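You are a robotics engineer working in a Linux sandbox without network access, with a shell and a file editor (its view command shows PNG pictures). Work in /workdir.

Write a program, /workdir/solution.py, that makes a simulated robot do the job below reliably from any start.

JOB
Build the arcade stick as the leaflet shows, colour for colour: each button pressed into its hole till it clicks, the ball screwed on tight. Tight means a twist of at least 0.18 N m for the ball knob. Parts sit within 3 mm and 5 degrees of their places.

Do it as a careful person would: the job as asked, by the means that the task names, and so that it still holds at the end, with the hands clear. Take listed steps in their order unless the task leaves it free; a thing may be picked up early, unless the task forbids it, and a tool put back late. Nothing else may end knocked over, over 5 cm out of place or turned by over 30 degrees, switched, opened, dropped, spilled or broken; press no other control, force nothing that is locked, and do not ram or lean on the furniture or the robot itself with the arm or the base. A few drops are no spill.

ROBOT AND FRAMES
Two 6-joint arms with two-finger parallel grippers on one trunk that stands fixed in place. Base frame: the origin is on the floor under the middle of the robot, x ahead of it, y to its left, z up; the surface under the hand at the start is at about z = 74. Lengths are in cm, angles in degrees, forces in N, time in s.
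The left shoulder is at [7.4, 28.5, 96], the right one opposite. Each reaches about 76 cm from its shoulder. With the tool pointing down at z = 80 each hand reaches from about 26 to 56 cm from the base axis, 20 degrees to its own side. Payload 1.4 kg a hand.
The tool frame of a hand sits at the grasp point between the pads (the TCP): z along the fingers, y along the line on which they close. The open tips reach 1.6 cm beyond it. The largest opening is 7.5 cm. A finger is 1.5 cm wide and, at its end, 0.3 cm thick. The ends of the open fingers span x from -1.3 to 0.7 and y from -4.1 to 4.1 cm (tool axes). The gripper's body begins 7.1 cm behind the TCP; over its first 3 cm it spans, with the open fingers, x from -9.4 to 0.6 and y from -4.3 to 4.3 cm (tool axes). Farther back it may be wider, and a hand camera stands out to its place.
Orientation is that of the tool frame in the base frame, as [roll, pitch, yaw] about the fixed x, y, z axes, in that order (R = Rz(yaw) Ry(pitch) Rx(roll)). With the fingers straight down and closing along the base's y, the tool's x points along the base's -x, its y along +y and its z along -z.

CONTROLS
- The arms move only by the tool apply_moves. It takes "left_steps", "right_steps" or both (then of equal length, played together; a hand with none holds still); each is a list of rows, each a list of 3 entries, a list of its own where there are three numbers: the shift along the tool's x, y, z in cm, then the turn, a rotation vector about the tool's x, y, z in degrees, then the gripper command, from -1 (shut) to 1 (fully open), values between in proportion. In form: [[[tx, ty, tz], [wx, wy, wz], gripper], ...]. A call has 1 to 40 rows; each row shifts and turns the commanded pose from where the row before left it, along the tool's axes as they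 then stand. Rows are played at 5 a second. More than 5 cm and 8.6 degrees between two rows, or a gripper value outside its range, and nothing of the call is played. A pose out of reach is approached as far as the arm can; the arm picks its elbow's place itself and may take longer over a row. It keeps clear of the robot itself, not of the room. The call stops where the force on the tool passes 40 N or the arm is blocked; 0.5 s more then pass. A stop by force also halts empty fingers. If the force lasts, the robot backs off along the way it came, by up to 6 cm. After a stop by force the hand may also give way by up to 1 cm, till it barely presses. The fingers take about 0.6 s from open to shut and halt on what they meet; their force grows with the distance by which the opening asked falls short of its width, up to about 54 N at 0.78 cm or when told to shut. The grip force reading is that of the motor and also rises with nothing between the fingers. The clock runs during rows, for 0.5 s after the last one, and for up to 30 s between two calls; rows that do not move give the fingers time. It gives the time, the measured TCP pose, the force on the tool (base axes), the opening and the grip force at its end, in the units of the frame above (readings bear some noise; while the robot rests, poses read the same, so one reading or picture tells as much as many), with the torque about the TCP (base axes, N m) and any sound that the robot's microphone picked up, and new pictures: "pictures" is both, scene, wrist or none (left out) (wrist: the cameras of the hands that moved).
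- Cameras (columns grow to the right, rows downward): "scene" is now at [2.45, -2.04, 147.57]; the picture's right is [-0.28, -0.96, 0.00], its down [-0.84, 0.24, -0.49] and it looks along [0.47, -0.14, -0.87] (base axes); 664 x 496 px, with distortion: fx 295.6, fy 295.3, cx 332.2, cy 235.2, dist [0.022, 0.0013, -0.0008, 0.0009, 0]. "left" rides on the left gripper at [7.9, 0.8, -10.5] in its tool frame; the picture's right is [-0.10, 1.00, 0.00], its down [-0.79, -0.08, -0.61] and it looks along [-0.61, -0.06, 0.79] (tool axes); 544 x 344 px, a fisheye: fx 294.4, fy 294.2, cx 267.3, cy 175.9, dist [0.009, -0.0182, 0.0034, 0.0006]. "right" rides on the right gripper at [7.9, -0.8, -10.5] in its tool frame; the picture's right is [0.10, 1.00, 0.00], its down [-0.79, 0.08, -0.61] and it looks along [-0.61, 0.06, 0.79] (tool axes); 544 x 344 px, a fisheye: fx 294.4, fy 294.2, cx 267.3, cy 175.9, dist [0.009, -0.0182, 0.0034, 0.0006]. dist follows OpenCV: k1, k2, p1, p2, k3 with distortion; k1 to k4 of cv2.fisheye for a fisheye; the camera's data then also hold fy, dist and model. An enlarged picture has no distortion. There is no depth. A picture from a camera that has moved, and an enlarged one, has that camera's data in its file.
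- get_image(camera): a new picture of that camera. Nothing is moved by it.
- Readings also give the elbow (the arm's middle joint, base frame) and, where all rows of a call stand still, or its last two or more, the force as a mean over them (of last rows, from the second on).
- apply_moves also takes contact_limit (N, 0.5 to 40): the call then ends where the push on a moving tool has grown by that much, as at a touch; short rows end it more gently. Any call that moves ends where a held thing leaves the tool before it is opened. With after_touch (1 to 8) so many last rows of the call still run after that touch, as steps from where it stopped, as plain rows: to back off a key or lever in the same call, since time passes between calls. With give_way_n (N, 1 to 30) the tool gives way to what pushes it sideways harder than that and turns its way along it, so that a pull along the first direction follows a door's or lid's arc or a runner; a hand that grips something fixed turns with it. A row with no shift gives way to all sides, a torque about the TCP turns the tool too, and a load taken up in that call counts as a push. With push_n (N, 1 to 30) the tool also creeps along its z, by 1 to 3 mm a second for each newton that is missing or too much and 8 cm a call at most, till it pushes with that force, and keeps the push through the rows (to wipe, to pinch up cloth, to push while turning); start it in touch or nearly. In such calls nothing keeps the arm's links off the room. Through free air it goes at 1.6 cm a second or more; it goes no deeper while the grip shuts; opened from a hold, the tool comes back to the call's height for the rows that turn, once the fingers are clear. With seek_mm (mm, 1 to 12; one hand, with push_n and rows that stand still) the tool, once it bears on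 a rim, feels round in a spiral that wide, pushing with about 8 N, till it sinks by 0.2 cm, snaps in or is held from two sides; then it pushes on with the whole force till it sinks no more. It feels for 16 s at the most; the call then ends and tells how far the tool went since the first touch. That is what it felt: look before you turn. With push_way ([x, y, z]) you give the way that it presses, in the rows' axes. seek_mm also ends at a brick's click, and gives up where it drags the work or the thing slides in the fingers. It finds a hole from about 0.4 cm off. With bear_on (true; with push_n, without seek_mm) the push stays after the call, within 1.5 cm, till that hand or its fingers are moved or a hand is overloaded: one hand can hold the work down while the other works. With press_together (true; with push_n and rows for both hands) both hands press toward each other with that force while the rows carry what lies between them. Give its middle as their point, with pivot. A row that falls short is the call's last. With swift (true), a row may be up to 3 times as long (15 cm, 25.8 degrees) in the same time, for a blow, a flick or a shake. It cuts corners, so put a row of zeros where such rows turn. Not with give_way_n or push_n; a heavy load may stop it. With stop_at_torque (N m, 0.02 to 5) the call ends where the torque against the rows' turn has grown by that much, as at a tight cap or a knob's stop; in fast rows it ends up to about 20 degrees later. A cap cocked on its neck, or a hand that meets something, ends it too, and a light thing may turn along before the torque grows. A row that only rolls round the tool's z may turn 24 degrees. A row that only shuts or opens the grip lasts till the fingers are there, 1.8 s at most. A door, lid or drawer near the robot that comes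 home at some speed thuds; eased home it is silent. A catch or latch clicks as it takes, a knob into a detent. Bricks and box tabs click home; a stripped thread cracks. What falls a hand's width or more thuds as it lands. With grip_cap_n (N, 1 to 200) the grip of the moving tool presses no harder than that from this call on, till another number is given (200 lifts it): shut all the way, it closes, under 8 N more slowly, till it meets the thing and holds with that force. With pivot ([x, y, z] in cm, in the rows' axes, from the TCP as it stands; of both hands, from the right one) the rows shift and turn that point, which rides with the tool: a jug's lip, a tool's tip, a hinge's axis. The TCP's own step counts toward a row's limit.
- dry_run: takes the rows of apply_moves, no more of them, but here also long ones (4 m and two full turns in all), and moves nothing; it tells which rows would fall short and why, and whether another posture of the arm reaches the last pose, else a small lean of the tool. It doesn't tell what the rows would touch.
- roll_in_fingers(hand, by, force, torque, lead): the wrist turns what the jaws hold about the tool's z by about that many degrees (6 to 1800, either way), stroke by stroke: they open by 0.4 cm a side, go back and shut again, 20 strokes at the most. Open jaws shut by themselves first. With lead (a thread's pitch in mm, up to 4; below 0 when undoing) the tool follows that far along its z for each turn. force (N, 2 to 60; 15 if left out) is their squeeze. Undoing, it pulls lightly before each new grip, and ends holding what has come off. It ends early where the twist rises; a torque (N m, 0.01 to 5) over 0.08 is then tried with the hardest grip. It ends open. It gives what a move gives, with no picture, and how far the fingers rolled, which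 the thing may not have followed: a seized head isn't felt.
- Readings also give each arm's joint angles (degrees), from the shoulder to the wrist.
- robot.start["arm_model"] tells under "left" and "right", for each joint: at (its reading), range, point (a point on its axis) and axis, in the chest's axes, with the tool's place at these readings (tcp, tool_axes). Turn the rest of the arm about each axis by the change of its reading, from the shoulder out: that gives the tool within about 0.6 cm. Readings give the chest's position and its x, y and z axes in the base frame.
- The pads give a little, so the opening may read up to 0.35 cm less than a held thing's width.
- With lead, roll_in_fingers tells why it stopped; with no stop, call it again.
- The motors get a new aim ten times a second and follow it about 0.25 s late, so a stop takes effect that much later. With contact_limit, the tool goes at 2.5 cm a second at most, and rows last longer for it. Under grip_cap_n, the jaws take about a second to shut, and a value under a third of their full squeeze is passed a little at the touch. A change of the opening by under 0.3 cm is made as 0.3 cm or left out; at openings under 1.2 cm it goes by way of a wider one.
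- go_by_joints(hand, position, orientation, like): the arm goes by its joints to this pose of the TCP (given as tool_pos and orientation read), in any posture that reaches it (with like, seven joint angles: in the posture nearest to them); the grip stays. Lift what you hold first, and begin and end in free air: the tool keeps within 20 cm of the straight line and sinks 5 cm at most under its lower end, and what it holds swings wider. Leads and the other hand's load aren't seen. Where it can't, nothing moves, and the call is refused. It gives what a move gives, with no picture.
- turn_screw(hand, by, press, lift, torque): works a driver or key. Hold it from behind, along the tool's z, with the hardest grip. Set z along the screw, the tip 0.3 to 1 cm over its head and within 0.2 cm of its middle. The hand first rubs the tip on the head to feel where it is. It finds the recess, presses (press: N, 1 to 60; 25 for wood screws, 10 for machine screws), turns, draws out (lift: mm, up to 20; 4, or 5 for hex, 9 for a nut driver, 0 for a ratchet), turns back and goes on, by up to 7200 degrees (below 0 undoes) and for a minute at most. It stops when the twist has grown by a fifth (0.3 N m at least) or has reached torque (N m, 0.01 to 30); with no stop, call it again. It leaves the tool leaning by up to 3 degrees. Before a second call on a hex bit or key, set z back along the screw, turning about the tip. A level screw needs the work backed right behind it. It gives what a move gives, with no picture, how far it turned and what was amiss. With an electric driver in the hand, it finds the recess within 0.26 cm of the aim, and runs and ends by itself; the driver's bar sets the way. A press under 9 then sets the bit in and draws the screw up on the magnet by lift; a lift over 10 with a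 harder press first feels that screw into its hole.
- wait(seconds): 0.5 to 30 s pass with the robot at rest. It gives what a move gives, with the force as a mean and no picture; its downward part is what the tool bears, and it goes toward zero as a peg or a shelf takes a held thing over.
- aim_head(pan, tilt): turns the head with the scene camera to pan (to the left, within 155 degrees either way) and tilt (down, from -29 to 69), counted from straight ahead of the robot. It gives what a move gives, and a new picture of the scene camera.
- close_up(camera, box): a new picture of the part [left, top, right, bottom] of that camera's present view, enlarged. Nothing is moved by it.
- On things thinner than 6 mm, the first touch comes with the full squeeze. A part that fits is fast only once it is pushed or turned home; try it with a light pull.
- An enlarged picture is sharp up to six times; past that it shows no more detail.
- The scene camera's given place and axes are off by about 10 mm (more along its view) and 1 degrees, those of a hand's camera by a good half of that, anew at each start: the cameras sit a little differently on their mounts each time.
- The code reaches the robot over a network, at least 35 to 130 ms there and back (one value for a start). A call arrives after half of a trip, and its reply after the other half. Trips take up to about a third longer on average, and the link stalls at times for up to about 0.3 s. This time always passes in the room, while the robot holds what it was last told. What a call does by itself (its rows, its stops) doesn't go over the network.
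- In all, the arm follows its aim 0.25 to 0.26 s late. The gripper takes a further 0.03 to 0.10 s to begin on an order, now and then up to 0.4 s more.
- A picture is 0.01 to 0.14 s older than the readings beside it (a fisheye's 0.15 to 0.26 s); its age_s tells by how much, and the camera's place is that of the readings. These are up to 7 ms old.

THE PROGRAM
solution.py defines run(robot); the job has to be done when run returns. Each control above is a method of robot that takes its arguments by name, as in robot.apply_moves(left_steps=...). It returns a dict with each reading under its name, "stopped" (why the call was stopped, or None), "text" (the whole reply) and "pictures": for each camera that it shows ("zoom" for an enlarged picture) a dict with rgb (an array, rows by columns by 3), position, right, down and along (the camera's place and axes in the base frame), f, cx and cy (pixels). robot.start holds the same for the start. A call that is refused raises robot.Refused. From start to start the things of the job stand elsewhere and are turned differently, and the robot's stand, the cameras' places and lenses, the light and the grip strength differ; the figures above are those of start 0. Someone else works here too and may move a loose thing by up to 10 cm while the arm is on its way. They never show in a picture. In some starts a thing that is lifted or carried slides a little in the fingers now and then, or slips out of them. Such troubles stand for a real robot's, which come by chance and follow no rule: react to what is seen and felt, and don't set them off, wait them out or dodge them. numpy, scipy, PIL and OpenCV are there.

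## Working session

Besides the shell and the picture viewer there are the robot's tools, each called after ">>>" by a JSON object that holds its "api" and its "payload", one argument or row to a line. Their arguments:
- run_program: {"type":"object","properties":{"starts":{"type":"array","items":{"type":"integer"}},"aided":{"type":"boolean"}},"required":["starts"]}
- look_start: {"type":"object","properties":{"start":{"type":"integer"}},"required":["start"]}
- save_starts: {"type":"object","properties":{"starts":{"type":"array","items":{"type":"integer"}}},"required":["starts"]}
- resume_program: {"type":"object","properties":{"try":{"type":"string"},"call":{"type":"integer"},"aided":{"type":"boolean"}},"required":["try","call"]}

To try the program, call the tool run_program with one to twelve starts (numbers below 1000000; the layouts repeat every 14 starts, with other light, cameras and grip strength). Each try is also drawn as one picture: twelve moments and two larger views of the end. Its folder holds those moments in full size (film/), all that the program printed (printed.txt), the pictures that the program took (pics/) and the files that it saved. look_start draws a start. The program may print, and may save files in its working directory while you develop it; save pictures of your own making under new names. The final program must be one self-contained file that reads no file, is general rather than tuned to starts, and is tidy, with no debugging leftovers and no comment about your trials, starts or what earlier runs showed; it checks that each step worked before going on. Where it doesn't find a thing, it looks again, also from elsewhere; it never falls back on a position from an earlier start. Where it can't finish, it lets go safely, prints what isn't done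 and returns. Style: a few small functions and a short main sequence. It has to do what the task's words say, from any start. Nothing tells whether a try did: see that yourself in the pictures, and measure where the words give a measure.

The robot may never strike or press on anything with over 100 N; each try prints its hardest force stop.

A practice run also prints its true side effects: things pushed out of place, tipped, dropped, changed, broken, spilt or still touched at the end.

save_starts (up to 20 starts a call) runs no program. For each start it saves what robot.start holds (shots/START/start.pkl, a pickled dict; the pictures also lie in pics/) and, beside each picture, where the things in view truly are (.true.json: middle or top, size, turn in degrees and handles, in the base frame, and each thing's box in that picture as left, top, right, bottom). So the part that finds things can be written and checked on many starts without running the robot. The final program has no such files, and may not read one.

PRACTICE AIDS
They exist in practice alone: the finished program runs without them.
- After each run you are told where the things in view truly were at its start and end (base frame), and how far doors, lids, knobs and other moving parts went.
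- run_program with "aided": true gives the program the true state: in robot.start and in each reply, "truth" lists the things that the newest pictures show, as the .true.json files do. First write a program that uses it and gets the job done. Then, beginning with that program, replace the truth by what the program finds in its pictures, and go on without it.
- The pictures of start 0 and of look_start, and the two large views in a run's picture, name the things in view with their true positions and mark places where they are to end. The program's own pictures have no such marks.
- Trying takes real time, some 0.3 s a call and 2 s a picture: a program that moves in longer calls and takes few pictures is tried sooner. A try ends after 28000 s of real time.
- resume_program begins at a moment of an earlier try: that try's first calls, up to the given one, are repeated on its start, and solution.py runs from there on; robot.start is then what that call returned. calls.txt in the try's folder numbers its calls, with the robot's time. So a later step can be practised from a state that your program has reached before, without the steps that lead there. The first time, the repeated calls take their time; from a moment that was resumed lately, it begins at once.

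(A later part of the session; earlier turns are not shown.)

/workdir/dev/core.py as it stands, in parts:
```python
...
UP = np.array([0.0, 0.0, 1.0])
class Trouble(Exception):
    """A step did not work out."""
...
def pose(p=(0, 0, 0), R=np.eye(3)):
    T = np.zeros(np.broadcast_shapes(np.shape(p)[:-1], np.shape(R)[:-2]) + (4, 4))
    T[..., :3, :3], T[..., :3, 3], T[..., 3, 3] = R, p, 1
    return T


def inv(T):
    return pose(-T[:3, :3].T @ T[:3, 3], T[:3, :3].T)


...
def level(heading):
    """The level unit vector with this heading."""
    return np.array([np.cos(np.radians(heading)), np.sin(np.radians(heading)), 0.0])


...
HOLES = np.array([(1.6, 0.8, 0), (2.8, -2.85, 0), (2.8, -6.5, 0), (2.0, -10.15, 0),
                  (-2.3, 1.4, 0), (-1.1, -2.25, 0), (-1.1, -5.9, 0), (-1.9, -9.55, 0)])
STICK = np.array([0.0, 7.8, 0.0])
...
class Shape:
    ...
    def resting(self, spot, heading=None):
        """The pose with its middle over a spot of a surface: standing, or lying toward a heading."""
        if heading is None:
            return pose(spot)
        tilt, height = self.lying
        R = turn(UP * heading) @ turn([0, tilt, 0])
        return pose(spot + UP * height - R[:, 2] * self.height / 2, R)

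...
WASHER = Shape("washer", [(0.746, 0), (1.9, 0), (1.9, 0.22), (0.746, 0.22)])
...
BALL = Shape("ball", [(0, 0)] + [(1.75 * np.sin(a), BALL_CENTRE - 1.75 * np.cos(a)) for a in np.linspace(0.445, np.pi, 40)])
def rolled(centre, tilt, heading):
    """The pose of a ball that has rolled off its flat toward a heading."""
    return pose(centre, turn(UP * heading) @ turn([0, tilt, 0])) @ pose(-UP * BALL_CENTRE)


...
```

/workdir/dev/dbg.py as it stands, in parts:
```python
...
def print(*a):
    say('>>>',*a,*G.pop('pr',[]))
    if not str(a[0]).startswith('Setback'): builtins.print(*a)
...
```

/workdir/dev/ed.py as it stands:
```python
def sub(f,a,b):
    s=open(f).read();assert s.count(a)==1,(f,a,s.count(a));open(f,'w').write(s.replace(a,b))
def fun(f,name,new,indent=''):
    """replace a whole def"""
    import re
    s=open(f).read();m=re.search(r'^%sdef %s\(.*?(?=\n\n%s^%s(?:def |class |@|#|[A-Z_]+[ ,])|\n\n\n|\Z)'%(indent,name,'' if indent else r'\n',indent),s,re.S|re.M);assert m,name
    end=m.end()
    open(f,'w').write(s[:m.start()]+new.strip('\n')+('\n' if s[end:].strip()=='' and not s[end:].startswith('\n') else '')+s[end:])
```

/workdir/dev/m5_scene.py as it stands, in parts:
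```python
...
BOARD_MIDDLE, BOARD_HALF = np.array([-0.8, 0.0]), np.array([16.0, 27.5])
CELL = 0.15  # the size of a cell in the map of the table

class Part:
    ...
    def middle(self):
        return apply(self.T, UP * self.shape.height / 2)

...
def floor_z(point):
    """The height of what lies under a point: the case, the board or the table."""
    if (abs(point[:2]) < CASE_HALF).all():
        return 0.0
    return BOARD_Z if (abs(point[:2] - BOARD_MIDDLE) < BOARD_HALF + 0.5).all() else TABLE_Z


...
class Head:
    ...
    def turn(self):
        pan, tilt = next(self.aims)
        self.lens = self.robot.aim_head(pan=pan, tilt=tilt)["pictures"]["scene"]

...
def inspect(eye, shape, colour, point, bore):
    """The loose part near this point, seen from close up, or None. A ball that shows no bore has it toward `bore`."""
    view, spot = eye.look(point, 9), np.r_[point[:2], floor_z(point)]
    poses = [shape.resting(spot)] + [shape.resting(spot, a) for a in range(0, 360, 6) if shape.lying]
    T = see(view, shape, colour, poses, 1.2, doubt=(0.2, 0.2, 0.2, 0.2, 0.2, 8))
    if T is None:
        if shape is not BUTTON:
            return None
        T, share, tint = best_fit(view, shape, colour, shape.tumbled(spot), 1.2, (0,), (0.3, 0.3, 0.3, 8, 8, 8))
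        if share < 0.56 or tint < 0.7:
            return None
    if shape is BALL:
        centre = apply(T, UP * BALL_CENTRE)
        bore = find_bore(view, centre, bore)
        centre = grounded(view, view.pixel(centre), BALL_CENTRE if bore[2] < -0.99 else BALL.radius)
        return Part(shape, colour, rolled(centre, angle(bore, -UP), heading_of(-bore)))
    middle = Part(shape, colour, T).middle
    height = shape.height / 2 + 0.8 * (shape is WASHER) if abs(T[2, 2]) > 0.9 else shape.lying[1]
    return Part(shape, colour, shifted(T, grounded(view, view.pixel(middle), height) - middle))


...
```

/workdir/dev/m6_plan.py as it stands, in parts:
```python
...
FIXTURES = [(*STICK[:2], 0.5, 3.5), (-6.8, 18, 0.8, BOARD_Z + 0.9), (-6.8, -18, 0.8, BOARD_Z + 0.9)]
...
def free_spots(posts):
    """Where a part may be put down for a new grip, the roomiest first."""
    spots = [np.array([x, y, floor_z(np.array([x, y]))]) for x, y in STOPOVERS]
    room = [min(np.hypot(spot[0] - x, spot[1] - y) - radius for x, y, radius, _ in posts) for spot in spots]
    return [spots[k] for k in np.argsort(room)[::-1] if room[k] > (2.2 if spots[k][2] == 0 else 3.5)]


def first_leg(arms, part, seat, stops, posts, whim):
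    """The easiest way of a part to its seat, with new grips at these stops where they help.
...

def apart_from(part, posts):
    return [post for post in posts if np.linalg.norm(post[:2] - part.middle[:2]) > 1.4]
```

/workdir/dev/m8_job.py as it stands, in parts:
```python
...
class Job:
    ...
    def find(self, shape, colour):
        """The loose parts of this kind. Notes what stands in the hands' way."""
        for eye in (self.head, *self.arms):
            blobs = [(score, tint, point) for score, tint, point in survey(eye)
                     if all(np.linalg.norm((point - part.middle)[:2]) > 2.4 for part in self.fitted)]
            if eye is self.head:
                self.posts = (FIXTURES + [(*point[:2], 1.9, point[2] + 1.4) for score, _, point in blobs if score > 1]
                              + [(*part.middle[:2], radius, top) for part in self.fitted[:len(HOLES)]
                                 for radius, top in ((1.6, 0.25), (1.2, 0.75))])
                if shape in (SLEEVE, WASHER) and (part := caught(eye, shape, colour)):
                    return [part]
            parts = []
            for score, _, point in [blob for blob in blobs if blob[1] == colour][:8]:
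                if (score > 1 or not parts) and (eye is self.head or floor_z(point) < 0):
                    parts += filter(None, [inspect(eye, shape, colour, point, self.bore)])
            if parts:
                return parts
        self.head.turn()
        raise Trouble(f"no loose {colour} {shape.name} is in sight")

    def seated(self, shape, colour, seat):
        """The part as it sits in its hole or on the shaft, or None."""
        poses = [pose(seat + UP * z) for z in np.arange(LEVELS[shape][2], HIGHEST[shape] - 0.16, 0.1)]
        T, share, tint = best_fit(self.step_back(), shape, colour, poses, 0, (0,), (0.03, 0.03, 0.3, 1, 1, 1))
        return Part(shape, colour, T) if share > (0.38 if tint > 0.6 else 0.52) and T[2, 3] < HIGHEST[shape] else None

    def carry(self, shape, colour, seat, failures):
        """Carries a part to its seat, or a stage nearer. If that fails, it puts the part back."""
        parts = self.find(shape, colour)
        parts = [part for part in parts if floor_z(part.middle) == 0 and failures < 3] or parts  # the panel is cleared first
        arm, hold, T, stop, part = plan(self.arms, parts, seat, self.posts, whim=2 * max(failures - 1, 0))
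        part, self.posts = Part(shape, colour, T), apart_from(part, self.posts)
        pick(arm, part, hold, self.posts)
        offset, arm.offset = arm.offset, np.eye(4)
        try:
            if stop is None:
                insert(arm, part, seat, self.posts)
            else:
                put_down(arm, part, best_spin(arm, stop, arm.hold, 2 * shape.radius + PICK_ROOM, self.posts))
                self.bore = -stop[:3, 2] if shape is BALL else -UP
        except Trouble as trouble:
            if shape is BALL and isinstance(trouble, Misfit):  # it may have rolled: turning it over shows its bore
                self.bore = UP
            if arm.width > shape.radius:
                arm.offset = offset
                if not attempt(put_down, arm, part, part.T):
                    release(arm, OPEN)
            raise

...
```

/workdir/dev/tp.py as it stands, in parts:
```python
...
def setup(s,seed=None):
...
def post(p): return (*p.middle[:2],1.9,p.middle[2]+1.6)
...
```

```bash
cd /workdir/dev; cat > x.py <<'EOF'
from ed import *
fun('m6_plan.py','plan','''def stopovers(shape, posts):
    """The poses in which a part may be put down for a new grip: the plain ones, and those of the last resort."""
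    spots = free_spots(posts)
    standing, low = [shape.resting(spot) for spot in spots], [spot for spot in spots[:8] if spot[2] < 0]
    if shape is WASHER:
        return [], [pose(spot + UP * WASHER_LIFT) for spot in spots if spot[2] < 0]
    if shape is BALL:
        return standing, [rolled(spot + UP * BALL.radius, tilt, a)
                          for spot in low[:6] for tilt in (60, 120) for a in range(0, 360, 60)]
    return standing, [shape.resting(spot, a) for spot in low for a in range(0, 360, 45)]


def plan(arms, parts, seat, posts, whim):
    """The first leg for the part that is easiest to bring; `whim` favours other ways, above all a new grip."""
    plain, others = stopovers(parts[0].shape, posts)
    for stops, enough in (([], 13), (plain, 26), (plain + others, np.inf)):
        ways = [first_leg(arms, part, seat, stops, apart_from(part, posts), whim) + (part,) for part in parts]
        cost, *leg = min(ways, key=lambda way: way[0])
        if cost < enough:
            return leg
    raise Trouble(f"no hand can bring the {parts[0]} to its place")''')
fun('m6_plan.py','apart_from','''def apart_from(part, posts):
    return [post for post in posts if np.linalg.norm(post[:2] - part.middle[:2]) > post[2] + 0.3]''')
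sub('m5_scene.py','''CELL = 0.15''','''WASHER_LIFT = 0.8  # a washer is taken to lie this much above its ground, as on a stand; the fingers feel the rest
CELL = 0.15''')
sub('m5_scene.py','0.8 * (shape is WASHER)','WASHER_LIFT * (shape is WASHER)')
sub('m8_job.py','''[(*point[:2], 1.9, point[2] + 1.4) for score, _, point in blobs if score > 1]
''','''[(*point[:2], 1.9, point[2] + 1.4)
                                          for score, _, point in blobs if score > 1 and floor_z(point) < 0]
''')
EOF
python3 x.py && ./mk.sh full.py && cat > tw.py <<'EOF'
from tp import *
for s in map(int,sys.argv[1:]):
    arms,parts=setup(s);out=[];t0=time.time()
    posts=FIXTURES+[post(q) for q in parts if q.shape is BALL]+sum([seated(h) for h in HOLES],[])
    w=[q for q in parts if q.shape is WASHER][0]
    c=first_leg(arms,w,STICK,[],apart_from(w,posts),0)[0];out.append(f'direct {c:.0f}')
    for a in range(0,360,45):
        p=Part(WASHER,'o',pose(STICK+UP*2.25,turn(46*level(a))));o=''
        for leg in range(4):
            try: arm,hold,T,stop,_=plan(arms,[p],STICK,posts,0)
            except Trouble: o+='FAIL';break
            z=inv(hold)[:3,2];o+=f'{arm.side[0]}{round(np.degrees(np.arctan2(z[0],-z[2])))}'
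            if stop is None: break
            p.T=stop;o+=f'({p.middle[0]:.0f},{p.middle[1]:.0f})'
        out.append(o)
    print(s,f'{time.time()-t0:.0f}s',*out,flush=True)
EOF
export OMP_NUM_THREADS=1; (timeout 550 python3 tw.py 0 1 2 3 4 5 6 > /tmp/o1 2>&1 & timeout 550 python3 tw.py 7 8 9 10 11 12 13 > /tmp/o2 2>&1; wait); cat /tmp/o1 /tmp/o2
```

```text
0 15s direct 9 r32 r56(-13,12)r28 FAIL l56(-13,0)r28 l40 r32 r28 r28
1 16s direct 8 r36 r56(-13,12)l32 FAIL l56(-13,6)l32 l32 l32 l32 l32
2 17s direct 9 l56(-13,6)l36 FAIL FAIL l56(-13,6)l36 l36 l36 l0(-26,6)l36 l36
3 15s direct 13 r44 r56(-13,12)l40 FAIL l56(-13,6)l40 l40 l40 l40 l44
4 14s direct 8 r36 r56(-13,12)l32 FAIL l56(-13,6)l32 l32 l32 l32 l32
5 13s direct 7 r40 r56(-13,12)l28 FAIL l44 l28 l28 l28 l28
6 23s direct 10 r-28(-32,-18)l36 FAIL FAIL l56(-13,6)l36 l36 l36 l0(-26,6)l36 l36
7 18s direct 8 r36 r56(-13,18)l32 FAIL l56(-13,6)l32 l32 l32 l32 l32
8 20s direct 11 l56(-13,0)l40 FAIL FAIL FAIL l44 l40 l0(-32,-6)l40 l40
9 20s direct 11 l56(-13,0)l40 FAIL FAIL FAIL l44 l40 l0(-26,0)l40 l40
10 15s direct 8 r36 r56(-13,18)l32 FAIL l56(-13,6)l32 l32 l32 l32 l32
11 13s direct 7 r40 r56(-13,12)l28 FAIL l44 l28 l28 l28 l28
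12 13s direct 7 r44 r56(-13,12)l28 FAIL l44 l28 l28 l28 l28
13 17s direct 13 r44 r56(-13,12)l40 FAIL l56(-13,6)l40 l40 l40 l40 l44
```

```bash
cd /workdir/dev; export OMP_NUM_THREADS=1; (timeout 500 python3 tp.py 0 3 4 6 > /tmp/o1 2>&1 & timeout 500 python3 tp.py 8 11 12 13 > /tmp/o2 2>&1; wait); cat /tmp/o1 /tmp/o2; cat full.py; tail -5 ../solution.py
```

```text
0 [1, -3] 3s bu:r28[1] bu:r36[1] bu:r32[2] bu:r28[1] bu:r24[1] bu:r24[1] bu:r20[1] bu:r16[1] sl:r36[1] wa:r36[1] ba:r36[1] r 19
3 [0, -2] 2s bu:r48[2] bu:r56[2] bu:r40[2] bu:r40[1] bu:r36[1] bu:r40[2] bu:r40[1] bu:r32[1] sl:l44[1] wa:l40[3] ba:r48[1] l 18
4 [-3, -6] 7s bu:r44[2] bu:r40[2] bu:r40[2] bu:r32[2] bu:r32[1] bu:r40[2] bu:r28[2] bu:r32[1] sl:l76(-6,5)l36[1] wa:l32[1] ba:r44[1] l 19
6 [0, 1] 2s bu:r44[2] bu:r48[2] bu:r44[2] bu:r40[2] bu:l40[2] bu:r40[2] bu:r40[1] bu:r32[1] sl:l40[1] wa:l36[2] ba:r52[1] l 19
8 [0, 3] 4s bu:l52[2] bu:l56[2] bu:l32(-6,10)l60[3] bu:r56[2] bu:l44[2] bu:l48[2] bu:l52[2] bu:r48[2] sl:l44[1] wa:l40[2] ba:l56[1] l 18
11 [0, -1] 2s bu:r40[2] bu:r40[2] bu:r36[2] bu:r32[1] bu:r48[1] bu:r40[1] bu:r28[1] bu:r24[1] sl:l32[1] wa:l28[1] ba:r44[1] l 19
12 [2, 6] 2s bu:l40[2] bu:r40[2] bu:r40[2] bu:r36[1] bu:l32[1] bu:r40[2] bu:r48[2] bu:r28[1] sl:l32[1] wa:l28[1] ba:r48[1] l 19
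13 [-1, -3] 2s bu:r56[2] bu:r44[2] bu:r40[2] bu:r40[1] bu:r36[1] bu:r40[2] bu:r40[1] bu:r28[1] sl:l44[1] wa:l40[4] ba:r48[1] l 18

    if c: G['C']=pose(np.r_[c[0]['centre'][:2],80],turn(UP*(c[0]['yaw']+90)))
    try: main(Spy(robot))
    except Exception: print(traceback.format_exc())
    say('end call',G['n'],'t',G['t'],'wall',round(time.time()-G['w']))
```

>>> {"api": "run_program", "payload": {
  "starts": [100,101,102,103,104,105,106,107,108,109,110,111]
}}

```text
start 100: the program ran to its end; ended at 1439 s after 848 calls; force stops 0; side effects: none; picture: runs/043_start100/film.png
truly, at the start (base frame, cm): arcade stick case middle [63.6, -0.6, 79.2], turned -89.0 degrees; shaft sleeve middle [43.1, 4.1, 75.3], turned -152.0 degrees; dust washer middle [56.6, 23.3, 75.8], turned -89.0 degrees; arcade button middle [63.6, -24.8, 76.3], turned -22.0 degrees; arcade button middle [37.3, 15.1, 75.4], turned 60.0 degrees; arcade button middle [39.4, -4.3, 75.4], turned 156.0 degrees; arcade button middle [35.9, 6.1, 75.4], turned -23.0 degrees; arcade button middle [55.5, -22.0, 76.3], turned -103.0 degrees; arcade button middle [49.6, 2.4, 76.3], turned -89.0 degrees; arcade button middle [42.9, 22.7, 75.4], turned 4.0 degrees; arcade button middle [49.6, -23.2, 76.3], turned 144.0 degrees; ball knob middle [35.9, -18.2, 75.7], turned -122.0 degrees; arcade stick work board middle [62.8, -0.6, 74.8], turned -89.0 degrees
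truly, at the end (base frame, cm): arcade stick case middle [63.8, -0.7, 79.2], turned -90.0 degrees; shaft sleeve middle [63.7, 7.1, 81.2], turned -148.0 degrees; dust washer middle [63.8, 7.1, 80.0], turned -113.0 degrees; arcade button middle [65.4, 0.1, 79.3], turned -7.0 degrees; arcade button middle [66.6, -3.5, 79.3], turned 46.0 degrees; arcade button middle [66.6, -7.2, 79.3], turned 148.0 degrees; arcade button middle [65.9, -10.8, 79.3], turned -53.0 degrees; arcade button middle [61.5, 0.7, 79.3], turned -87.0 degrees; arcade button middle [62.7, -2.9, 79.3], turned -89.0 degrees; arcade button middle [62.7, -6.6, 79.3], turned -18.0 degrees; arcade button middle [62.0, -10.2, 79.3], turned 159.0 degrees; ball knob middle [63.7, 7.1, 84.1], turned -126.0 degrees
The arcade stick is built.

start 101: the program ran to its end; ended at 1696 s after 1015 calls; force stops 0; side effects: none; picture: runs/043_start101/film.png
truly, at the start (base frame, cm): arcade stick case middle [63.0, -7.0, 79.2], turned -90.0 degrees; shaft sleeve middle [44.7, 18.7, 75.3], turned -141.0 degrees; dust washer middle [56.2, 17.0, 75.8], turned -90.0 degrees; arcade button middle [49.1, -34.2, 76.3], turned -96.0 degrees; arcade button middle [35.9, 0.1, 75.4], turned 76.0 degrees; arcade button middle [39.7, -11.6, 75.4], turned 86.0 degrees; arcade button middle [41.3, 12.6, 75.4], turned 153.0 degrees; arcade button middle [39.8, -33.9, 75.4], turned -25.0 degrees; arcade button middle [42.4, 1.1, 75.4], turned -50.0 degrees; arcade button middle [49.8, 19.8, 76.3], turned -93.0 degrees; arcade button middle [55.6, -37.2, 75.6], turned -11.0 degrees; ball knob middle [49.5, -27.0, 76.6], turned 176.0 degrees; arcade stick work board middle [62.2, -7.0, 74.8],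 turned -90.0 degrees
truly, at the end (base frame, cm): arcade stick case middle [63.2, -7.0, 79.2], turned -90.0 degrees; shaft sleeve middle [63.2, 0.8, 81.2], turned -147.0 degrees; dust washer middle [63.2, 0.8, 80.0], turned -111.0 degrees; arcade button middle [62.1, -9.3, 79.3], turned -43.0 degrees; arcade button middle [66.0, -9.9, 79.3], turned 76.0 degrees; arcade button middle [66.0, -13.6, 79.3], turned 86.0 degrees; arcade button middle [65.2, -17.2, 79.3], turned 123.0 degrees; arcade button middle [60.9, -5.6, 79.3], turned 5.0 degrees; arcade button middle [64.8, -6.3, 79.3], turned -73.0 degrees; arcade button middle [62.1, -12.9, 79.3], turned -107.0 degrees; arcade button middle [61.3, -16.6, 79.3], turned 43.0 degrees; ball knob middle [63.2, 0.8, 84.1], turned 138.0 degrees
The arcade stick is built.

start 102: the program ran to its end; ended at 1516 s after 984 calls; force stops 0; side effects: none; picture: runs/043_start102/film.png
truly, at the start (base frame, cm): arcade stick case middle [58.0, -7.0, 79.2], turned -90.0 degrees; shaft sleeve middle [39.9, 18.6, 74.7], turned 90.0 degrees; dust washer middle [51.2, 17.0, 75.8], turned -90.0 degrees; arcade button middle [32.2, -18.6, 75.4], turned 30.0 degrees; arcade button middle [45.4, 18.0, 76.3], turned -14.0 degrees; arcade button middle [32.4, -5.4, 75.4], turned -102.0 degrees; arcade button middle [35.1, -11.7, 75.4], turned 171.0 degrees; arcade button middle [37.5, -27.8, 75.4], turned -28.0 degrees; arcade button middle [36.5, 4.0, 75.4], turned 122.0 degrees; arcade button middle [35.9, 16.1, 75.4], turned 140.0 degrees; arcade button middle [44.8, -29.7, 76.3], turned 55.0 degrees; ball knob middle [56.0, -31.0, 76.6], turned -121.0 degrees; arcade stick work board middle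 [57.2, -7.0, 74.8], turned -90.0 degrees
truly, at the end (base frame, cm): arcade stick case middle [58.0, -6.9, 79.2], turned -90.0 degrees; shaft sleeve middle [58.0, 0.8, 81.2], turned -10.0 degrees; dust washer middle [58.0, 0.8, 80.0], turned -112.0 degrees; arcade button middle [56.9, -9.2, 79.3], turned 31.0 degrees; arcade button middle [56.1, -16.5, 79.3], turned -36.0 degrees; arcade button middle [60.8, -13.4, 79.3], turned -109.0 degrees; arcade button middle [56.9, -12.8, 79.3], turned 170.0 degrees; arcade button middle [55.7, -5.6, 79.3], turned -14.0 degrees; arcade button middle [59.6, -6.1, 79.3], turned 106.0 degrees; arcade button middle [60.0, -17.1, 79.3], turned 111.0 degrees; arcade button middle [60.8, -9.8, 79.3], turned 48.0 degrees; ball knob middle [58.0, 0.9, 84.1], turned -129.0 degrees; teal t-shirt middle [60.2, 37.0, 75.1], its own corners (two of the hem, then the upper outer ends) [[44.5, 32.4, 74.9], [44.5, 41.6, 75.0], [54.7, 47.0, 75.0], [54.7, 26.9, 75.0]], the middle of its top edge [41.9, 37.0, 74.2], 28% lying open
The arcade stick is built.

start 103: the program ran to its end; ended at 1443 s after 834 calls; force stops 0; side effects: none; picture: runs/043_start103/film.png
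truly, at the start (base frame, cm): arcade stick case middle [58.0, -2.0, 79.2], turned -90.0 degrees; shaft sleeve middle [31.5, 23.0, 75.3], turned 140.0 degrees; dust washer middle [51.2, 22.0, 75.8], turned -90.0 degrees; arcade button middle [33.8, -23.3, 75.4], turned 29.0 degrees; arcade button middle [35.3, -3.0, 75.4], turned 152.0 degrees; arcade button middle [30.6, 3.4, 75.4], turned 178.0 degrees; arcade button middle [29.3, 13.2, 75.4], turned 37.0 degrees; arcade button middle [37.8, -13.7, 75.4], turned -83.0 degrees; arcade button middle [44.0, 1.2, 76.3], turned -90.0 degrees; arcade button middle [45.1, 20.4, 76.3], turned 71.0 degrees; arcade button middle [30.8, -9.2, 75.4], turned 117.0 degrees; ball knob middle [51.1, -27.0, 76.6], turned 116.0 degrees; arcade stick work board middle [57.2, -2.0, 74.8], turned -90.0 degrees
truly, at the end (base frame, cm): arcade stick case middle [58.1, -2.0, 79.2], turned -90.0 degrees; shaft sleeve middle [58.1, 5.7, 81.2], turned 161.0 degrees; dust washer middle [58.0, 5.7, 80.0], turned -127.0 degrees; arcade button middle [57.0, -4.3, 79.3], turned 58.0 degrees; arcade button middle [60.9, -4.9, 79.3], turned 136.0 degrees; arcade button middle [60.9, -8.5, 79.3], turned 154.0 degrees; arcade button middle [60.1, -12.2, 79.3], turned 0.0 degrees; arcade button middle [55.8, -0.6, 79.3], turned -67.0 degrees; arcade button middle [59.7, -1.2, 79.3], turned -105.0 degrees; arcade button middle [57.0, -7.9, 79.3], turned 49.0 degrees; arcade button middle [56.2, -11.6, 79.3], turned 94.0 degrees; ball knob middle [58.1, 5.8, 84.1], turned 109.0 degrees; teal t-shirt middle [60.2, 42.0, 75.1], its own corners (two of the hem, then the upper outer ends) [[44.5, 37.4, 74.9], [44.5, 46.6, 75.0], [54.7, 52.0, 75.0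], [54.7, 31.9, 75.0]], the middle of its top edge [41.9, 42.0, 74.2], 28% lying open
The arcade stick is built.

start 104: the program ran to its end; ended at 1476 s after 838 calls; force stops 0; side effects: none; picture: runs/043_start104/film.png
truly, at the start (base frame, cm): arcade stick case middle [63.0, -2.0, 79.2], turned -90.0 degrees; shaft sleeve middle [50.6, -1.4, 76.2], turned 1.0 degrees; dust washer middle [56.2, 22.0, 75.8], turned -90.0 degrees; arcade button middle [37.8, -14.7, 75.4], turned -171.0 degrees; arcade button middle [30.0, 8.1, 75.4], turned -73.0 degrees; arcade button middle [49.0, -5.1, 76.3], turned -90.0 degrees; arcade button middle [48.1, 19.5, 76.3], turned -34.0 degrees; arcade button middle [40.3, -20.5, 75.4], turned -114.0 degrees; arcade button middle [42.3, 0.8, 75.4], turned -99.0 degrees; arcade button middle [35.5, 4.8, 75.4], turned 176.0 degrees; arcade button middle [49.3, -26.8, 76.3], turned -166.0 degrees; ball knob middle [56.4, -26.8, 76.6], turned 156.0 degrees; arcade stick work board middle [62.2, -2.0, 74.8], turned -90.0 degrees
truly, at the end (base frame, cm): arcade stick case middle [63.1, -2.0, 79.2], turned -90.0 degrees; shaft sleeve middle [63.2, 5.7, 81.2], turned 7.0 degrees; dust washer middle [63.2, 5.7, 80.0], turned -113.0 degrees; arcade button middle [62.0, -4.3, 79.3], turned -156.0 degrees; arcade button middle [65.9, -4.9, 79.3], turned -134.0 degrees; arcade button middle [65.9, -8.6, 79.3], turned -68.0 degrees; arcade button middle [62.0, -7.9, 79.3], turned -57.0 degrees; arcade button middle [60.8, -0.6, 79.3], turned -100.0 degrees; arcade button middle [64.7, -1.2, 79.3], turned -114.0 degrees; arcade button middle [65.1, -12.2, 79.3], turned 146.0 degrees; arcade button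 middle [61.2, -11.6, 79.3], turned -144.0 degrees; ball knob middle [63.1, 5.8, 84.1], turned 136.0 degrees
The arcade stick is built.

start 105: the program ran to its end; ended at 1404 s after 835 calls; force stops 0; side effects: none; picture: runs/043_start105/film.png
truly, at the start (base frame, cm): arcade stick case middle [58.0, -7.0, 79.2], turned -90.0 degrees; shaft sleeve middle [34.6, 5.7, 75.3], turned -70.0 degrees; dust washer middle [51.2, 17.0, 75.8], turned -90.0 degrees; arcade button middle [51.6, -38.6, 75.4], turned 166.0 degrees; arcade button middle [31.1, 0.1, 75.4], turned -148.0 degrees; arcade button middle [37.4, -3.9, 75.4], turned -95.0 degrees; arcade button middle [22.9, 4.6, 75.4], turned 91.0 degrees; arcade button middle [31.7, -25.3, 75.4], turned -172.0 degrees; arcade button middle [43.8, 16.3, 76.3], turned 173.0 degrees; arcade button middle [31.9, -10.1, 75.4], turned -123.0 degrees; arcade button middle [43.3, -29.6, 76.3], turned -62.0 degrees; ball knob middle [50.4, -31.6, 76.6], turned 120.0 degrees; arcade stick work board middle [57.2, -7.0, 74.8], turned -90.0 degrees
truly, at the end (base frame, cm): arcade stick case middle [58.1, -7.1, 79.2], turned -90.0 degrees; shaft sleeve middle [58.2, 0.7, 81.2], turned -82.0 degrees; dust washer middle [58.2, 0.7, 80.0], turned -118.0 degrees; arcade button middle [59.7, -6.3, 79.3], turned -164.0 degrees; arcade button middle [60.9, -9.9, 79.3], turned -164.0 degrees; arcade button middle [60.9, -13.6, 79.3], turned -88.0 degrees; arcade button middle [57.0, -13.0, 79.3], turned -22.0 degrees; arcade button middle [55.8, -5.7, 79.3], turned -179.0 degrees; arcade button middle [57.0, -9.3, 79.3], turned 112.0 degrees; arcade button middle [60.1, -17.2, 79.3], turned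 -138.0 degrees; arcade button middle [56.2, -16.6, 79.3], turned -33.0 degrees; ball knob middle [58.2, 0.7, 84.1], turned 112.0 degrees; teal t-shirt middle [60.2, 37.0, 75.1], its own corners (two of the hem, then the upper outer ends) [[44.5, 32.4, 74.9], [44.5, 41.6, 75.0], [54.7, 47.0, 75.0], [54.7, 26.9, 75.0]], the middle of its top edge [41.9, 37.0, 74.2], 28% lying open
The arcade stick is built.

start 106: the program ran to its end; ended at 1518 s after 924 calls; force stops 0; side effects: none; picture: runs/043_start106/film.png
truly, at the start (base frame, cm): arcade stick case middle [68.0, 8.0, 79.2], turned -90.0 degrees; shaft sleeve middle [38.4, 18.6, 75.3], turned -154.0 degrees; dust washer middle [61.2, 32.0, 75.8], turned -90.0 degrees; arcade button middle [45.6, -2.3, 75.4], turned 81.0 degrees; arcade button middle [54.7, 34.1, 76.3], turned 90.0 degrees; arcade button middle [46.2, 5.3, 75.4], turned 60.0 degrees; arcade button middle [56.3, 27.1, 76.3], turned 0.0 degrees; arcade button middle [46.9, -20.0, 75.4], turned 112.0 degrees; arcade button middle [41.6, 12.2, 75.4], turned 68.0 degrees; arcade button middle [46.8, 21.1, 75.4], turned 48.0 degrees; arcade button middle [46.9, -9.5, 75.4], turned 59.0 degrees; ball knob middle [56.5, -17.5, 76.6], turned 174.0 degrees
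truly, at the end (base frame, cm): arcade stick case middle [68.1, 8.0, 79.2], turned -90.0 degrees; shaft sleeve middle [68.2, 15.8, 81.2], turned -149.0 degrees; dust washer middle [68.2, 15.8, 80.0], turned -114.0 degrees; arcade button middle [69.7, 8.8, 79.3], turned 89.0 degrees; arcade button middle [70.9, 5.1, 79.3], turned 67.0 degrees; arcade button middle [65.8, 9.4, 79.3], turned 102.0 degrees; arcade button middle [67.0, 2.1, 79.3], turned -30.0 degrees; arcade button middle [70.9, 1.5, 79.3], turned 135.0 degrees; arcade button middle [67.0, 5.7, 79.3], turned 68.0 degrees; arcade button middle [70.1, -2.2, 79.3], turned -5.0 degrees; arcade button middle [66.2, -1.6, 79.3], turned 59.0 degrees; ball knob middle [68.2, 15.8, 84.1], turned 156.0 degrees
The arcade stick is built.

start 107: the program ran to its end; ended at 32 s after 19 calls; force stops 0; side effects: none; picture: runs/043_start107/film.png
truly, at the start (base frame, cm): arcade stick case middle [68.2, 9.6, 79.2], turned -90.0 degrees; shaft sleeve middle [46.4, 8.6, 75.3], turned -119.0 degrees; dust washer middle [61.4, 33.6, 75.8], turned -90.0 degrees; arcade button middle [41.5, -10.4, 75.4], turned -82.0 degrees; arcade button middle [37.8, 26.2, 75.4], turned -25.0 degrees; arcade button middle [45.5, 3.9, 75.4], turned 93.0 degrees; arcade button middle [44.0, 13.5, 75.4], turned 172.0 degrees; arcade button middle [62.9, -17.3, 76.3], turned -154.0 degrees; arcade button middle [54.2, 12.7, 76.3], turned -90.0 degrees; arcade button middle [37.5, 10.6, 75.4], turned 129.0 degrees; arcade button middle [47.4, -6.6, 75.4], turned -49.0 degrees; ball knob middle [65.6, -10.2, 76.6], turned 26.0 degrees
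truly, at the end (base frame, cm): arcade stick case middle [68.2, 9.6, 79.2], turned -90.0 degrees; shaft sleeve middle [46.4, 8.6, 75.3], turned -119.0 degrees; dust washer middle [61.4, 33.6, 75.8], turned -90.0 degrees; arcade button middle [41.5, -10.4, 75.4], turned -82.0 degrees; arcade button middle [37.8, 26.2, 75.4], turned -25.0 degrees; arcade button middle [45.5, 3.9, 75.4], turned 93.0 degrees; arcade button middle [44.0, 13.5, 75.4], turned 172.0 degrees; arcade button middle [62.9, -17.3, 76.3], turned -154.0 degrees; arcade button middle [54.2, 12.7, 76.3], turned -90.0 degrees; arcade button middle [37.5, 10.6, 75.4], turned 129.0 degrees; arcade button middle [47.4, -6.6, 75.4], turned -49.0 degrees; ball knob middle [65.6, -10.2, 76.6], turned 26.0 degrees
Given up, as the left hand's camera did not find the case. Not done: button 1, button 2, button 3, button 4, button 5, button 6, button 7, button 8, sleeve, washer, ball.

start 108: the program ran to its end; ended at 1428 s after 821 calls; force stops 0; side effects: none; picture: runs/043_start108/film.png
truly, at the start (base frame, cm): arcade stick case middle [58.0, -7.0, 79.2], turned -90.0 degrees; shaft sleeve middle [36.6, 11.1, 75.3], turned 70.0 degrees; dust washer middle [51.2, 17.0, 75.8], turned -90.0 degrees; arcade button middle [33.8, -27.2, 75.4], turned -156.0 degrees; arcade button middle [44.5, 19.0, 76.3], turned 140.0 degrees; arcade button middle [44.0, -10.1, 76.3], turned -90.0 degrees; arcade button middle [37.1, -0.5, 75.4], turned -21.0 degrees; arcade button middle [43.6, -25.6, 76.3], turned 93.0 degrees; arcade button middle [30.8, -4.8, 75.4], turned -10.0 degrees; arcade button middle [27.5, 1.1, 75.4], turned -161.0 degrees; arcade button middle [56.1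, -32.0, 76.3], turned -8.0 degrees; ball knob middle [41.9, -36.5, 75.7], turned -118.0 degrees; arcade stick work board middle [57.2, -7.0, 74.8], turned -90.0 degrees
truly, at the end (base frame, cm): arcade stick case middle [58.1, -7.0, 79.2], turned -90.0 degrees; shaft sleeve middle [58.2, 0.7, 81.2], turned 46.0 degrees; dust washer middle [58.2, 0.7, 80.0], turned -112.0 degrees; arcade button middle [57.0, -9.3, 79.3], turned 174.0 degrees; arcade button middle [56.2, -16.6, 79.3], turned 103.0 degrees; arcade button middle [60.9, -13.6, 79.3], turned -83.0 degrees; arcade button middle [60.1, -17.2, 79.3], turned -37.0 degrees; arcade button middle [55.8, -5.6, 79.3], turned 115.0 degrees; arcade button middle [59.7, -6.3, 79.3], turned -31.0 degrees; arcade button middle [57.0, -12.9, 79.3], turned -176.0 degrees; arcade button middle [60.9, -9.9, 79.3], turned -7.0 degrees; ball knob middle [58.2, 0.8, 84.1], turned -76.0 degrees; teal t-shirt middle [60.2, 37.0, 75.1], its own corners (two of the hem, then the upper outer ends) [[44.5, 32.4, 74.9], [44.5, 41.6, 75.0], [54.7, 47.0, 75.0], [54.7, 26.9, 75.0]], the middle of its top edge [41.9, 37.0, 74.2], 28% lying open
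The arcade stick is built.

start 109: the program ran to its end; ended at 1448 s after 858 calls; force stops 0; side effects: none; picture: runs/043_start109/film.png
truly, at the start (base frame, cm): arcade stick case middle [58.0, -2.0, 79.2], turned -90.0 degrees; shaft sleeve middle [40.0, 3.2, 75.3], turned 107.0 degrees; dust washer middle [51.2, 22.0, 75.8], turned -90.0 degrees; arcade button middle [37.1, -14.6, 75.4], turned 130.0 degrees; arcade button middle [41.7, 22.6, 76.3], turned -2.0 degrees; arcade button middle [34.1, 15.9, 75.4], turned -65.0 degrees; arcade button middle [44.0, 7.5, 76.3], turned -90.0 degrees; arcade button middle [39.0, -29.6, 75.6], turned 20.0 degrees; arcade button middle [33.9, 6.0, 75.4], turned -158.0 degrees; arcade button middle [32.9, -4.1, 75.4], turned 171.0 degrees; arcade button middle [34.7, -32.4, 75.4], turned 40.0 degrees; ball knob middle [56.4, -28.7, 76.6], turned 39.0 degrees; arcade stick work board middle [57.2, -2.0, 74.8], turned -90.0 degrees; teal t-shirt middle [60.2, 42.0, 75.1], its own corners (two of the hem, then the upper outer ends) [[44.5, 37.4, 74.9], [44.5, 46.6, 75.0], [54.7, 52.0, 75.0], [54.7, 31.9, 75.0]], the middle of its top edge [41.9, 42.0, 74.2], 28% lying open
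truly, at the end (base frame, cm): arcade stick case middle [58.1, -2.0, 79.2], turned -90.0 degrees; shaft sleeve middle [58.1, 5.7, 81.2], turned 80.0 degrees; dust washer middle [58.1, 5.7, 80.0], turned -111.0 degrees; arcade button middle [57.0, -4.3, 79.3], turned 152.0 degrees; arcade button middle [60.9, -4.9, 79.3], turned -17.0 degrees; arcade button middle [60.9, -8.5, 79.3], turned -88.0 degrees; arcade button middle [60.1, -12.2, 79.3], turned -112.0 degrees; arcade button middle [55.8, -0.6, 79.3], turned -82.0 degrees; arcade button middle [59.7, -1.2, 79.3], turned 180.0 degrees; arcade button middle [57.0, -7.9, 79.3], turned 170.0 degrees; arcade button middle [56.2, -11.6, 79.3], turned 70.0 degrees; ball knob middle [58.1, 5.8, 84.1], turned 22.0 degrees; teal t-shirt middle [60.2, 42.0, 75.1], its own corners (two of the hem, then the upper outer ends) [[44.5, 37.4, 74.9], [44.5, 46.6, 75.0], [54.7, 52.0, 75.0], [54.7, 31.9, 75.0]], the middle of its top edge [41.9, 42.0, 74.2], 28% lying open
The arcade stick is built.

start 110: the program ran to its end; ended at 1592 s after 1027 calls; force stops 2, the hardest at 40 N; side effects: none; picture: runs/043_start110/film.png
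truly, at the start (base frame, cm): arcade stick case middle [58.0, -2.0, 79.2], turned -90.0 degrees; shaft sleeve middle [36.7, 5.0, 75.3], turned -142.0 degrees; dust washer middle [51.2, 22.0, 75.8], turned -90.0 degrees; arcade button middle [50.4, -22.5, 76.3], turned 5.0 degrees; arcade button middle [44.0, 20.1, 76.3], turned -90.0 degrees; arcade button middle [36.3, -3.8, 75.4], turned -63.0 degrees; arcade button middle [37.1, 10.0, 75.4], turned -143.0 degrees; arcade button middle [51.7, -31.9, 75.6], turned -175.0 degrees; arcade button middle [44.0, 1.2, 76.3], turned -90.0 degrees; arcade button middle [31.4, 8.6, 75.4], turned 86.0 degrees; arcade button middle [41.6, -25.3, 76.3], turned 157.0 degrees; ball knob middle [39.9, -30.9, 75.7], turned -91.0 degrees; arcade stick work board middle [57.2, -2.0, 74.8], turned -90.0 degrees
truly, at the end (base frame, cm): arcade stick case middle [58.1, -2.0, 79.2], turned -90.0 degrees; shaft sleeve middle [58.1, 5.8, 81.2], turned -113.0 degrees; dust washer middle [58.1, 5.8, 80.0], turned -112.0 degrees; arcade button middle [57.0, -4.2, 79.3], turned 12.0 degrees; arcade button middle [56.2, -11.5, 79.3], turned -136.0 degrees; arcade button middle [60.9, -8.5, 79.3], turned -78.0 degrees; arcade button middle [57.0, -7.9, 79.3], turned -158.0 degrees; arcade button middle [55.8, -0.6, 79.3], turned -15.0 degrees; arcade button middle [59.7, -1.2, 79.3], turned -108.0 degrees; arcade button middle [60.1, -12.1, 79.3], turned 56.0 degrees; arcade button middle [60.9, -4.8, 79.3], turned -179.0 degrees; ball knob middle [58.1, 5.8, 84.1], turned -107.0 degrees; teal t-shirt middle [60.2, 42.0, 75.1], its own corners (two of the hem, then the upper outer ends) [[44.5, 37.4, 74.9], [44.5, 46.6, 75.0], [54.7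, 52.0, 75.0], [54.7, 31.9, 75.0]], the middle of its top edge [41.9, 42.0, 74.2], 28% lying open
The arcade stick is built.

start 111: the program ran to its end; ended at 1694 s after 1027 calls; force stops 1, the hardest at 40 N; side effects: none; picture: runs/043_start111/film.png
truly, at the start (base frame, cm): arcade stick case middle [63.0, -7.0, 79.2], turned -90.0 degrees; shaft sleeve middle [35.8, -2.1, 75.3], turned -94.0 degrees; dust washer middle [56.2, 17.0, 75.8], turned -90.0 degrees; arcade button middle [58.5, -37.5, 75.6], turned 9.0 degrees; arcade button middle [35.4, 9.5, 75.4], turned -89.0 degrees; arcade button middle [37.4, -13.0, 75.4], turned -137.0 degrees; arcade button middle [34.5, 18.9, 75.4], turned 65.0 degrees; arcade button middle [40.1, -26.8, 75.4], turned 15.0 degrees; arcade button middle [36.7, 3.2, 75.4], turned -164.0 degrees; arcade button middle [46.9, 12.4, 76.3], turned -170.0 degrees; arcade button middle [51.2, -31.5, 76.3], turned -74.0 degrees; ball knob middle [58.2, -28.5, 76.6], turned -114.0 degrees; arcade stick work board middle [62.2, -7.0, 74.8], turned -90.0 degrees
truly, at the end (base frame, cm): arcade stick case middle [63.2, -7.1, 79.2], turned -90.0 degrees; shaft sleeve middle [63.2, 0.7, 81.2], turned -78.0 degrees; dust washer middle [63.1, 0.7, 80.0], turned -112.0 degrees; arcade button middle [62.1, -9.3, 79.3], turned -178.0 degrees; arcade button middle [66.0, -9.9, 79.3], turned -142.0 degrees; arcade button middle [66.0, -13.6, 79.3], turned -129.0 degrees; arcade button middle [65.2, -17.2, 79.3], turned 20.0 degrees; arcade button middle [60.9, -5.7, 79.3], turned 30.0 degrees; arcade button middle [64.8, -6.3, 79.3], turned -134.0 degrees; arcade button middle [62.1, -13.0, 79.3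], turned 175.0 degrees; arcade button middle [61.3, -16.6, 79.3], turned -45.0 degrees; ball knob middle [63.2, 0.7, 84.1], turned -134.0 degrees
The arcade stick is built.
```

```bash
cd /workdir/runs; cat 043_start107/dbg.txt; ls 043_start107 043_start107/pics; for s in 100 101 102 103 104 105 106 108 109 110 111; do echo "## $s"; grep -E "^  (left|right) [0-9]|Setback|!!|calibrate" 043_start$s/dbg.txt | grep -v "heard" | cut -c1-170; done
```

```text
    k0 find_case marks 578 cam z 69.6 [ 0.6   0.26 -0.67 -0.76  0.92 -0.66]
    k1 calibrate marks 63 cam z 9.0 
    k2 calibrate marks 97 cam z 6.4 
>>> Given up, as the left hand's camera did not find the case. Not done: button 1, button 2, button 3, button 4, button 5, button 6, button 7, button 8, sleeve, washer, ball.
end call 19 t 32.1 wall 55
043_start107:
calls.txt
dbg.txt
film
film.png
k001_calibrate.pkl
k002_calibrate.pkl
pics
printed.txt
solution.py

043_start107/pics:
000_left.json
000_left.png
000_right.json
000_right.png
000_scene.json
000_scene.png
003_scene.json
003_scene.png
004_scene.json
004_scene.png
005_zoom.json
005_zoom.png
006_zoom.json
006_zoom.png
010_zoom.json
010_zoom.png
014_zoom.json
014_zoom.png
017_zoom.json
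017_zoom.png
021_zoom.json
021_zoom.png
## 100
  left 5 [-0.2   0.28  0.18  3.05  1.1  -2.65]
  right 5 [-0.35 -0.14  0.55  0.26  1.98 -3.13]
## 101
  left 4 [ 0.42  0.25  0.3  -0.01 -2.19 -0.17]
  right 5 [-0.77  0.08  0.39 -2.73  2.65  5.38]
   !! 901 apply_moves ["left hand out of reach, approached as far as the arm can: row 1 (row 1: the arm can't take that pose from this posture; short by 0.0 cm and 4.0 de
>>> Setback: the left arm was stopped (out of reach).
   !! 918 apply_moves ["left hand out of reach, approached as far as the arm can: row 1 (row 1: the arm can't take that pose from this posture; short by 0.0 cm and 3.0 de
>>> Setback: the left arm was stopped (out of reach).
   !! 934 apply_moves ["left hand out of reach, approached as far as the arm can: row 1 (row 1: the arm can't take that pose from this posture; short by 0.0 cm and 3.0 de
>>> Setback: the left arm was stopped (out of reach).
   !! 950 apply_moves ["left hand out of reach, approached as far as the arm can: row 1 (row 1: the arm can't take that pose from this posture; short by 0.0 cm and 3.0 de
>>> Setback: the left arm was stopped (out of reach).
   !! 967 apply_moves ["left hand out of reach, approached as far as the arm can: row 1 (row 1: the arm can't take that pose from this posture; short by 0.0 cm and 3.0 de
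>>> Setback: the left arm was stopped (out of reach).
## 102
  left 5 [-0.3   0.22 -0.19 -2.58  1.55  1.72]
  right 5 [-0.27  0.09 -0.09 -6.47 -0.54 -2.96]
## 103
  left 5 [-0.31 -0.01 -0.06  1.92  2.16 -2.41]
  right 6 [-0.08 -0.07  0.31 -1.99  0.37 -7.16]
>>> Setback: the yellow button is not where it was.
## 104
    k1 calibrate marks 215 cam z 8.6 
  left 3 [-0.13  0.65  0.11 -0.42  1.38 -2.65]
  right 5 [-0.35  0.03  0.04  1.21  0.81 -3.84]
## 105
  left 5 [-0.34  0.17 -0.1  -3.19 -0.44  1.87]
  right 7 [-0.04 -0.11  0.54  0.04 -2.77  0.07]
## 106
  left 4 [-0.07  0.12  0.19  0.2   0.31 -0.67]
  right 4 [ 0.16  0.52 -0.07  3.4  -0.41  5.21]
>>> Setback: the green button is not where it was.
## 108
  left 5 [-0.03  0.21  0.7  -0.52 -1.09 -2.25]
  right 7 [-0.03  0.16 -0.17 -1.7  -1.87  2.6 ]
## 109
  left 5 [ 0.42  0.3   0.05 -0.08 -0.48 -0.13]
  right 6 [ 0.32  0.11  0.43 -0.52 -1.87 -3.09]
## 110
  left 6 [-0.94  0.09  0.7   2.06 -1.46 -3.24]
  right 6 [-1.28  0.03  0.19  5.22  1.1  -3.1 ]
>>> Setback: the red button is not where it was.
   !! 495 apply_moves ['stopped in row 1 (right hand): the force on the tool passed its limit at 40 N (the readings are from after the stop); the commanded pose is now th
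>>> Setback: the right arm was stopped (stopped in row 1 (right hand): the force on the tool passed its limit at 40 N (the readings are from after the stop); the commande
   !! 563 apply_moves ['stopped in row 1 (right hand): the force on the tool passed its limit at 40 N (the readings are from after the stop); the commanded pose is now th
>>> Setback: the right arm was stopped (stopped in row 1 (right hand): the force on the tool passed its limit at 40 N (the readings are from after the stop); the commande
## 111
  left 4 [-0.62  0.12  0.24 -0.63  2.05  0.92]
  right 5 [ 0.14 -0.1  -0.41 -3.41 -1.51 -2.06]
   !! 536 apply_moves ['stopped in row 1 (right hand): the force on the tool passed its limit at 40 N (the readings are from after the stop); the commanded pose is now th
>>> Setback: the right arm was stopped (stopped in row 1 (right hand): the force on the tool passed its limit at 40 N (the readings are from after the stop); the commande
>>> Setback: the blue ball is not where it was.
>>> Setback: the blue ball is not where it was.
```

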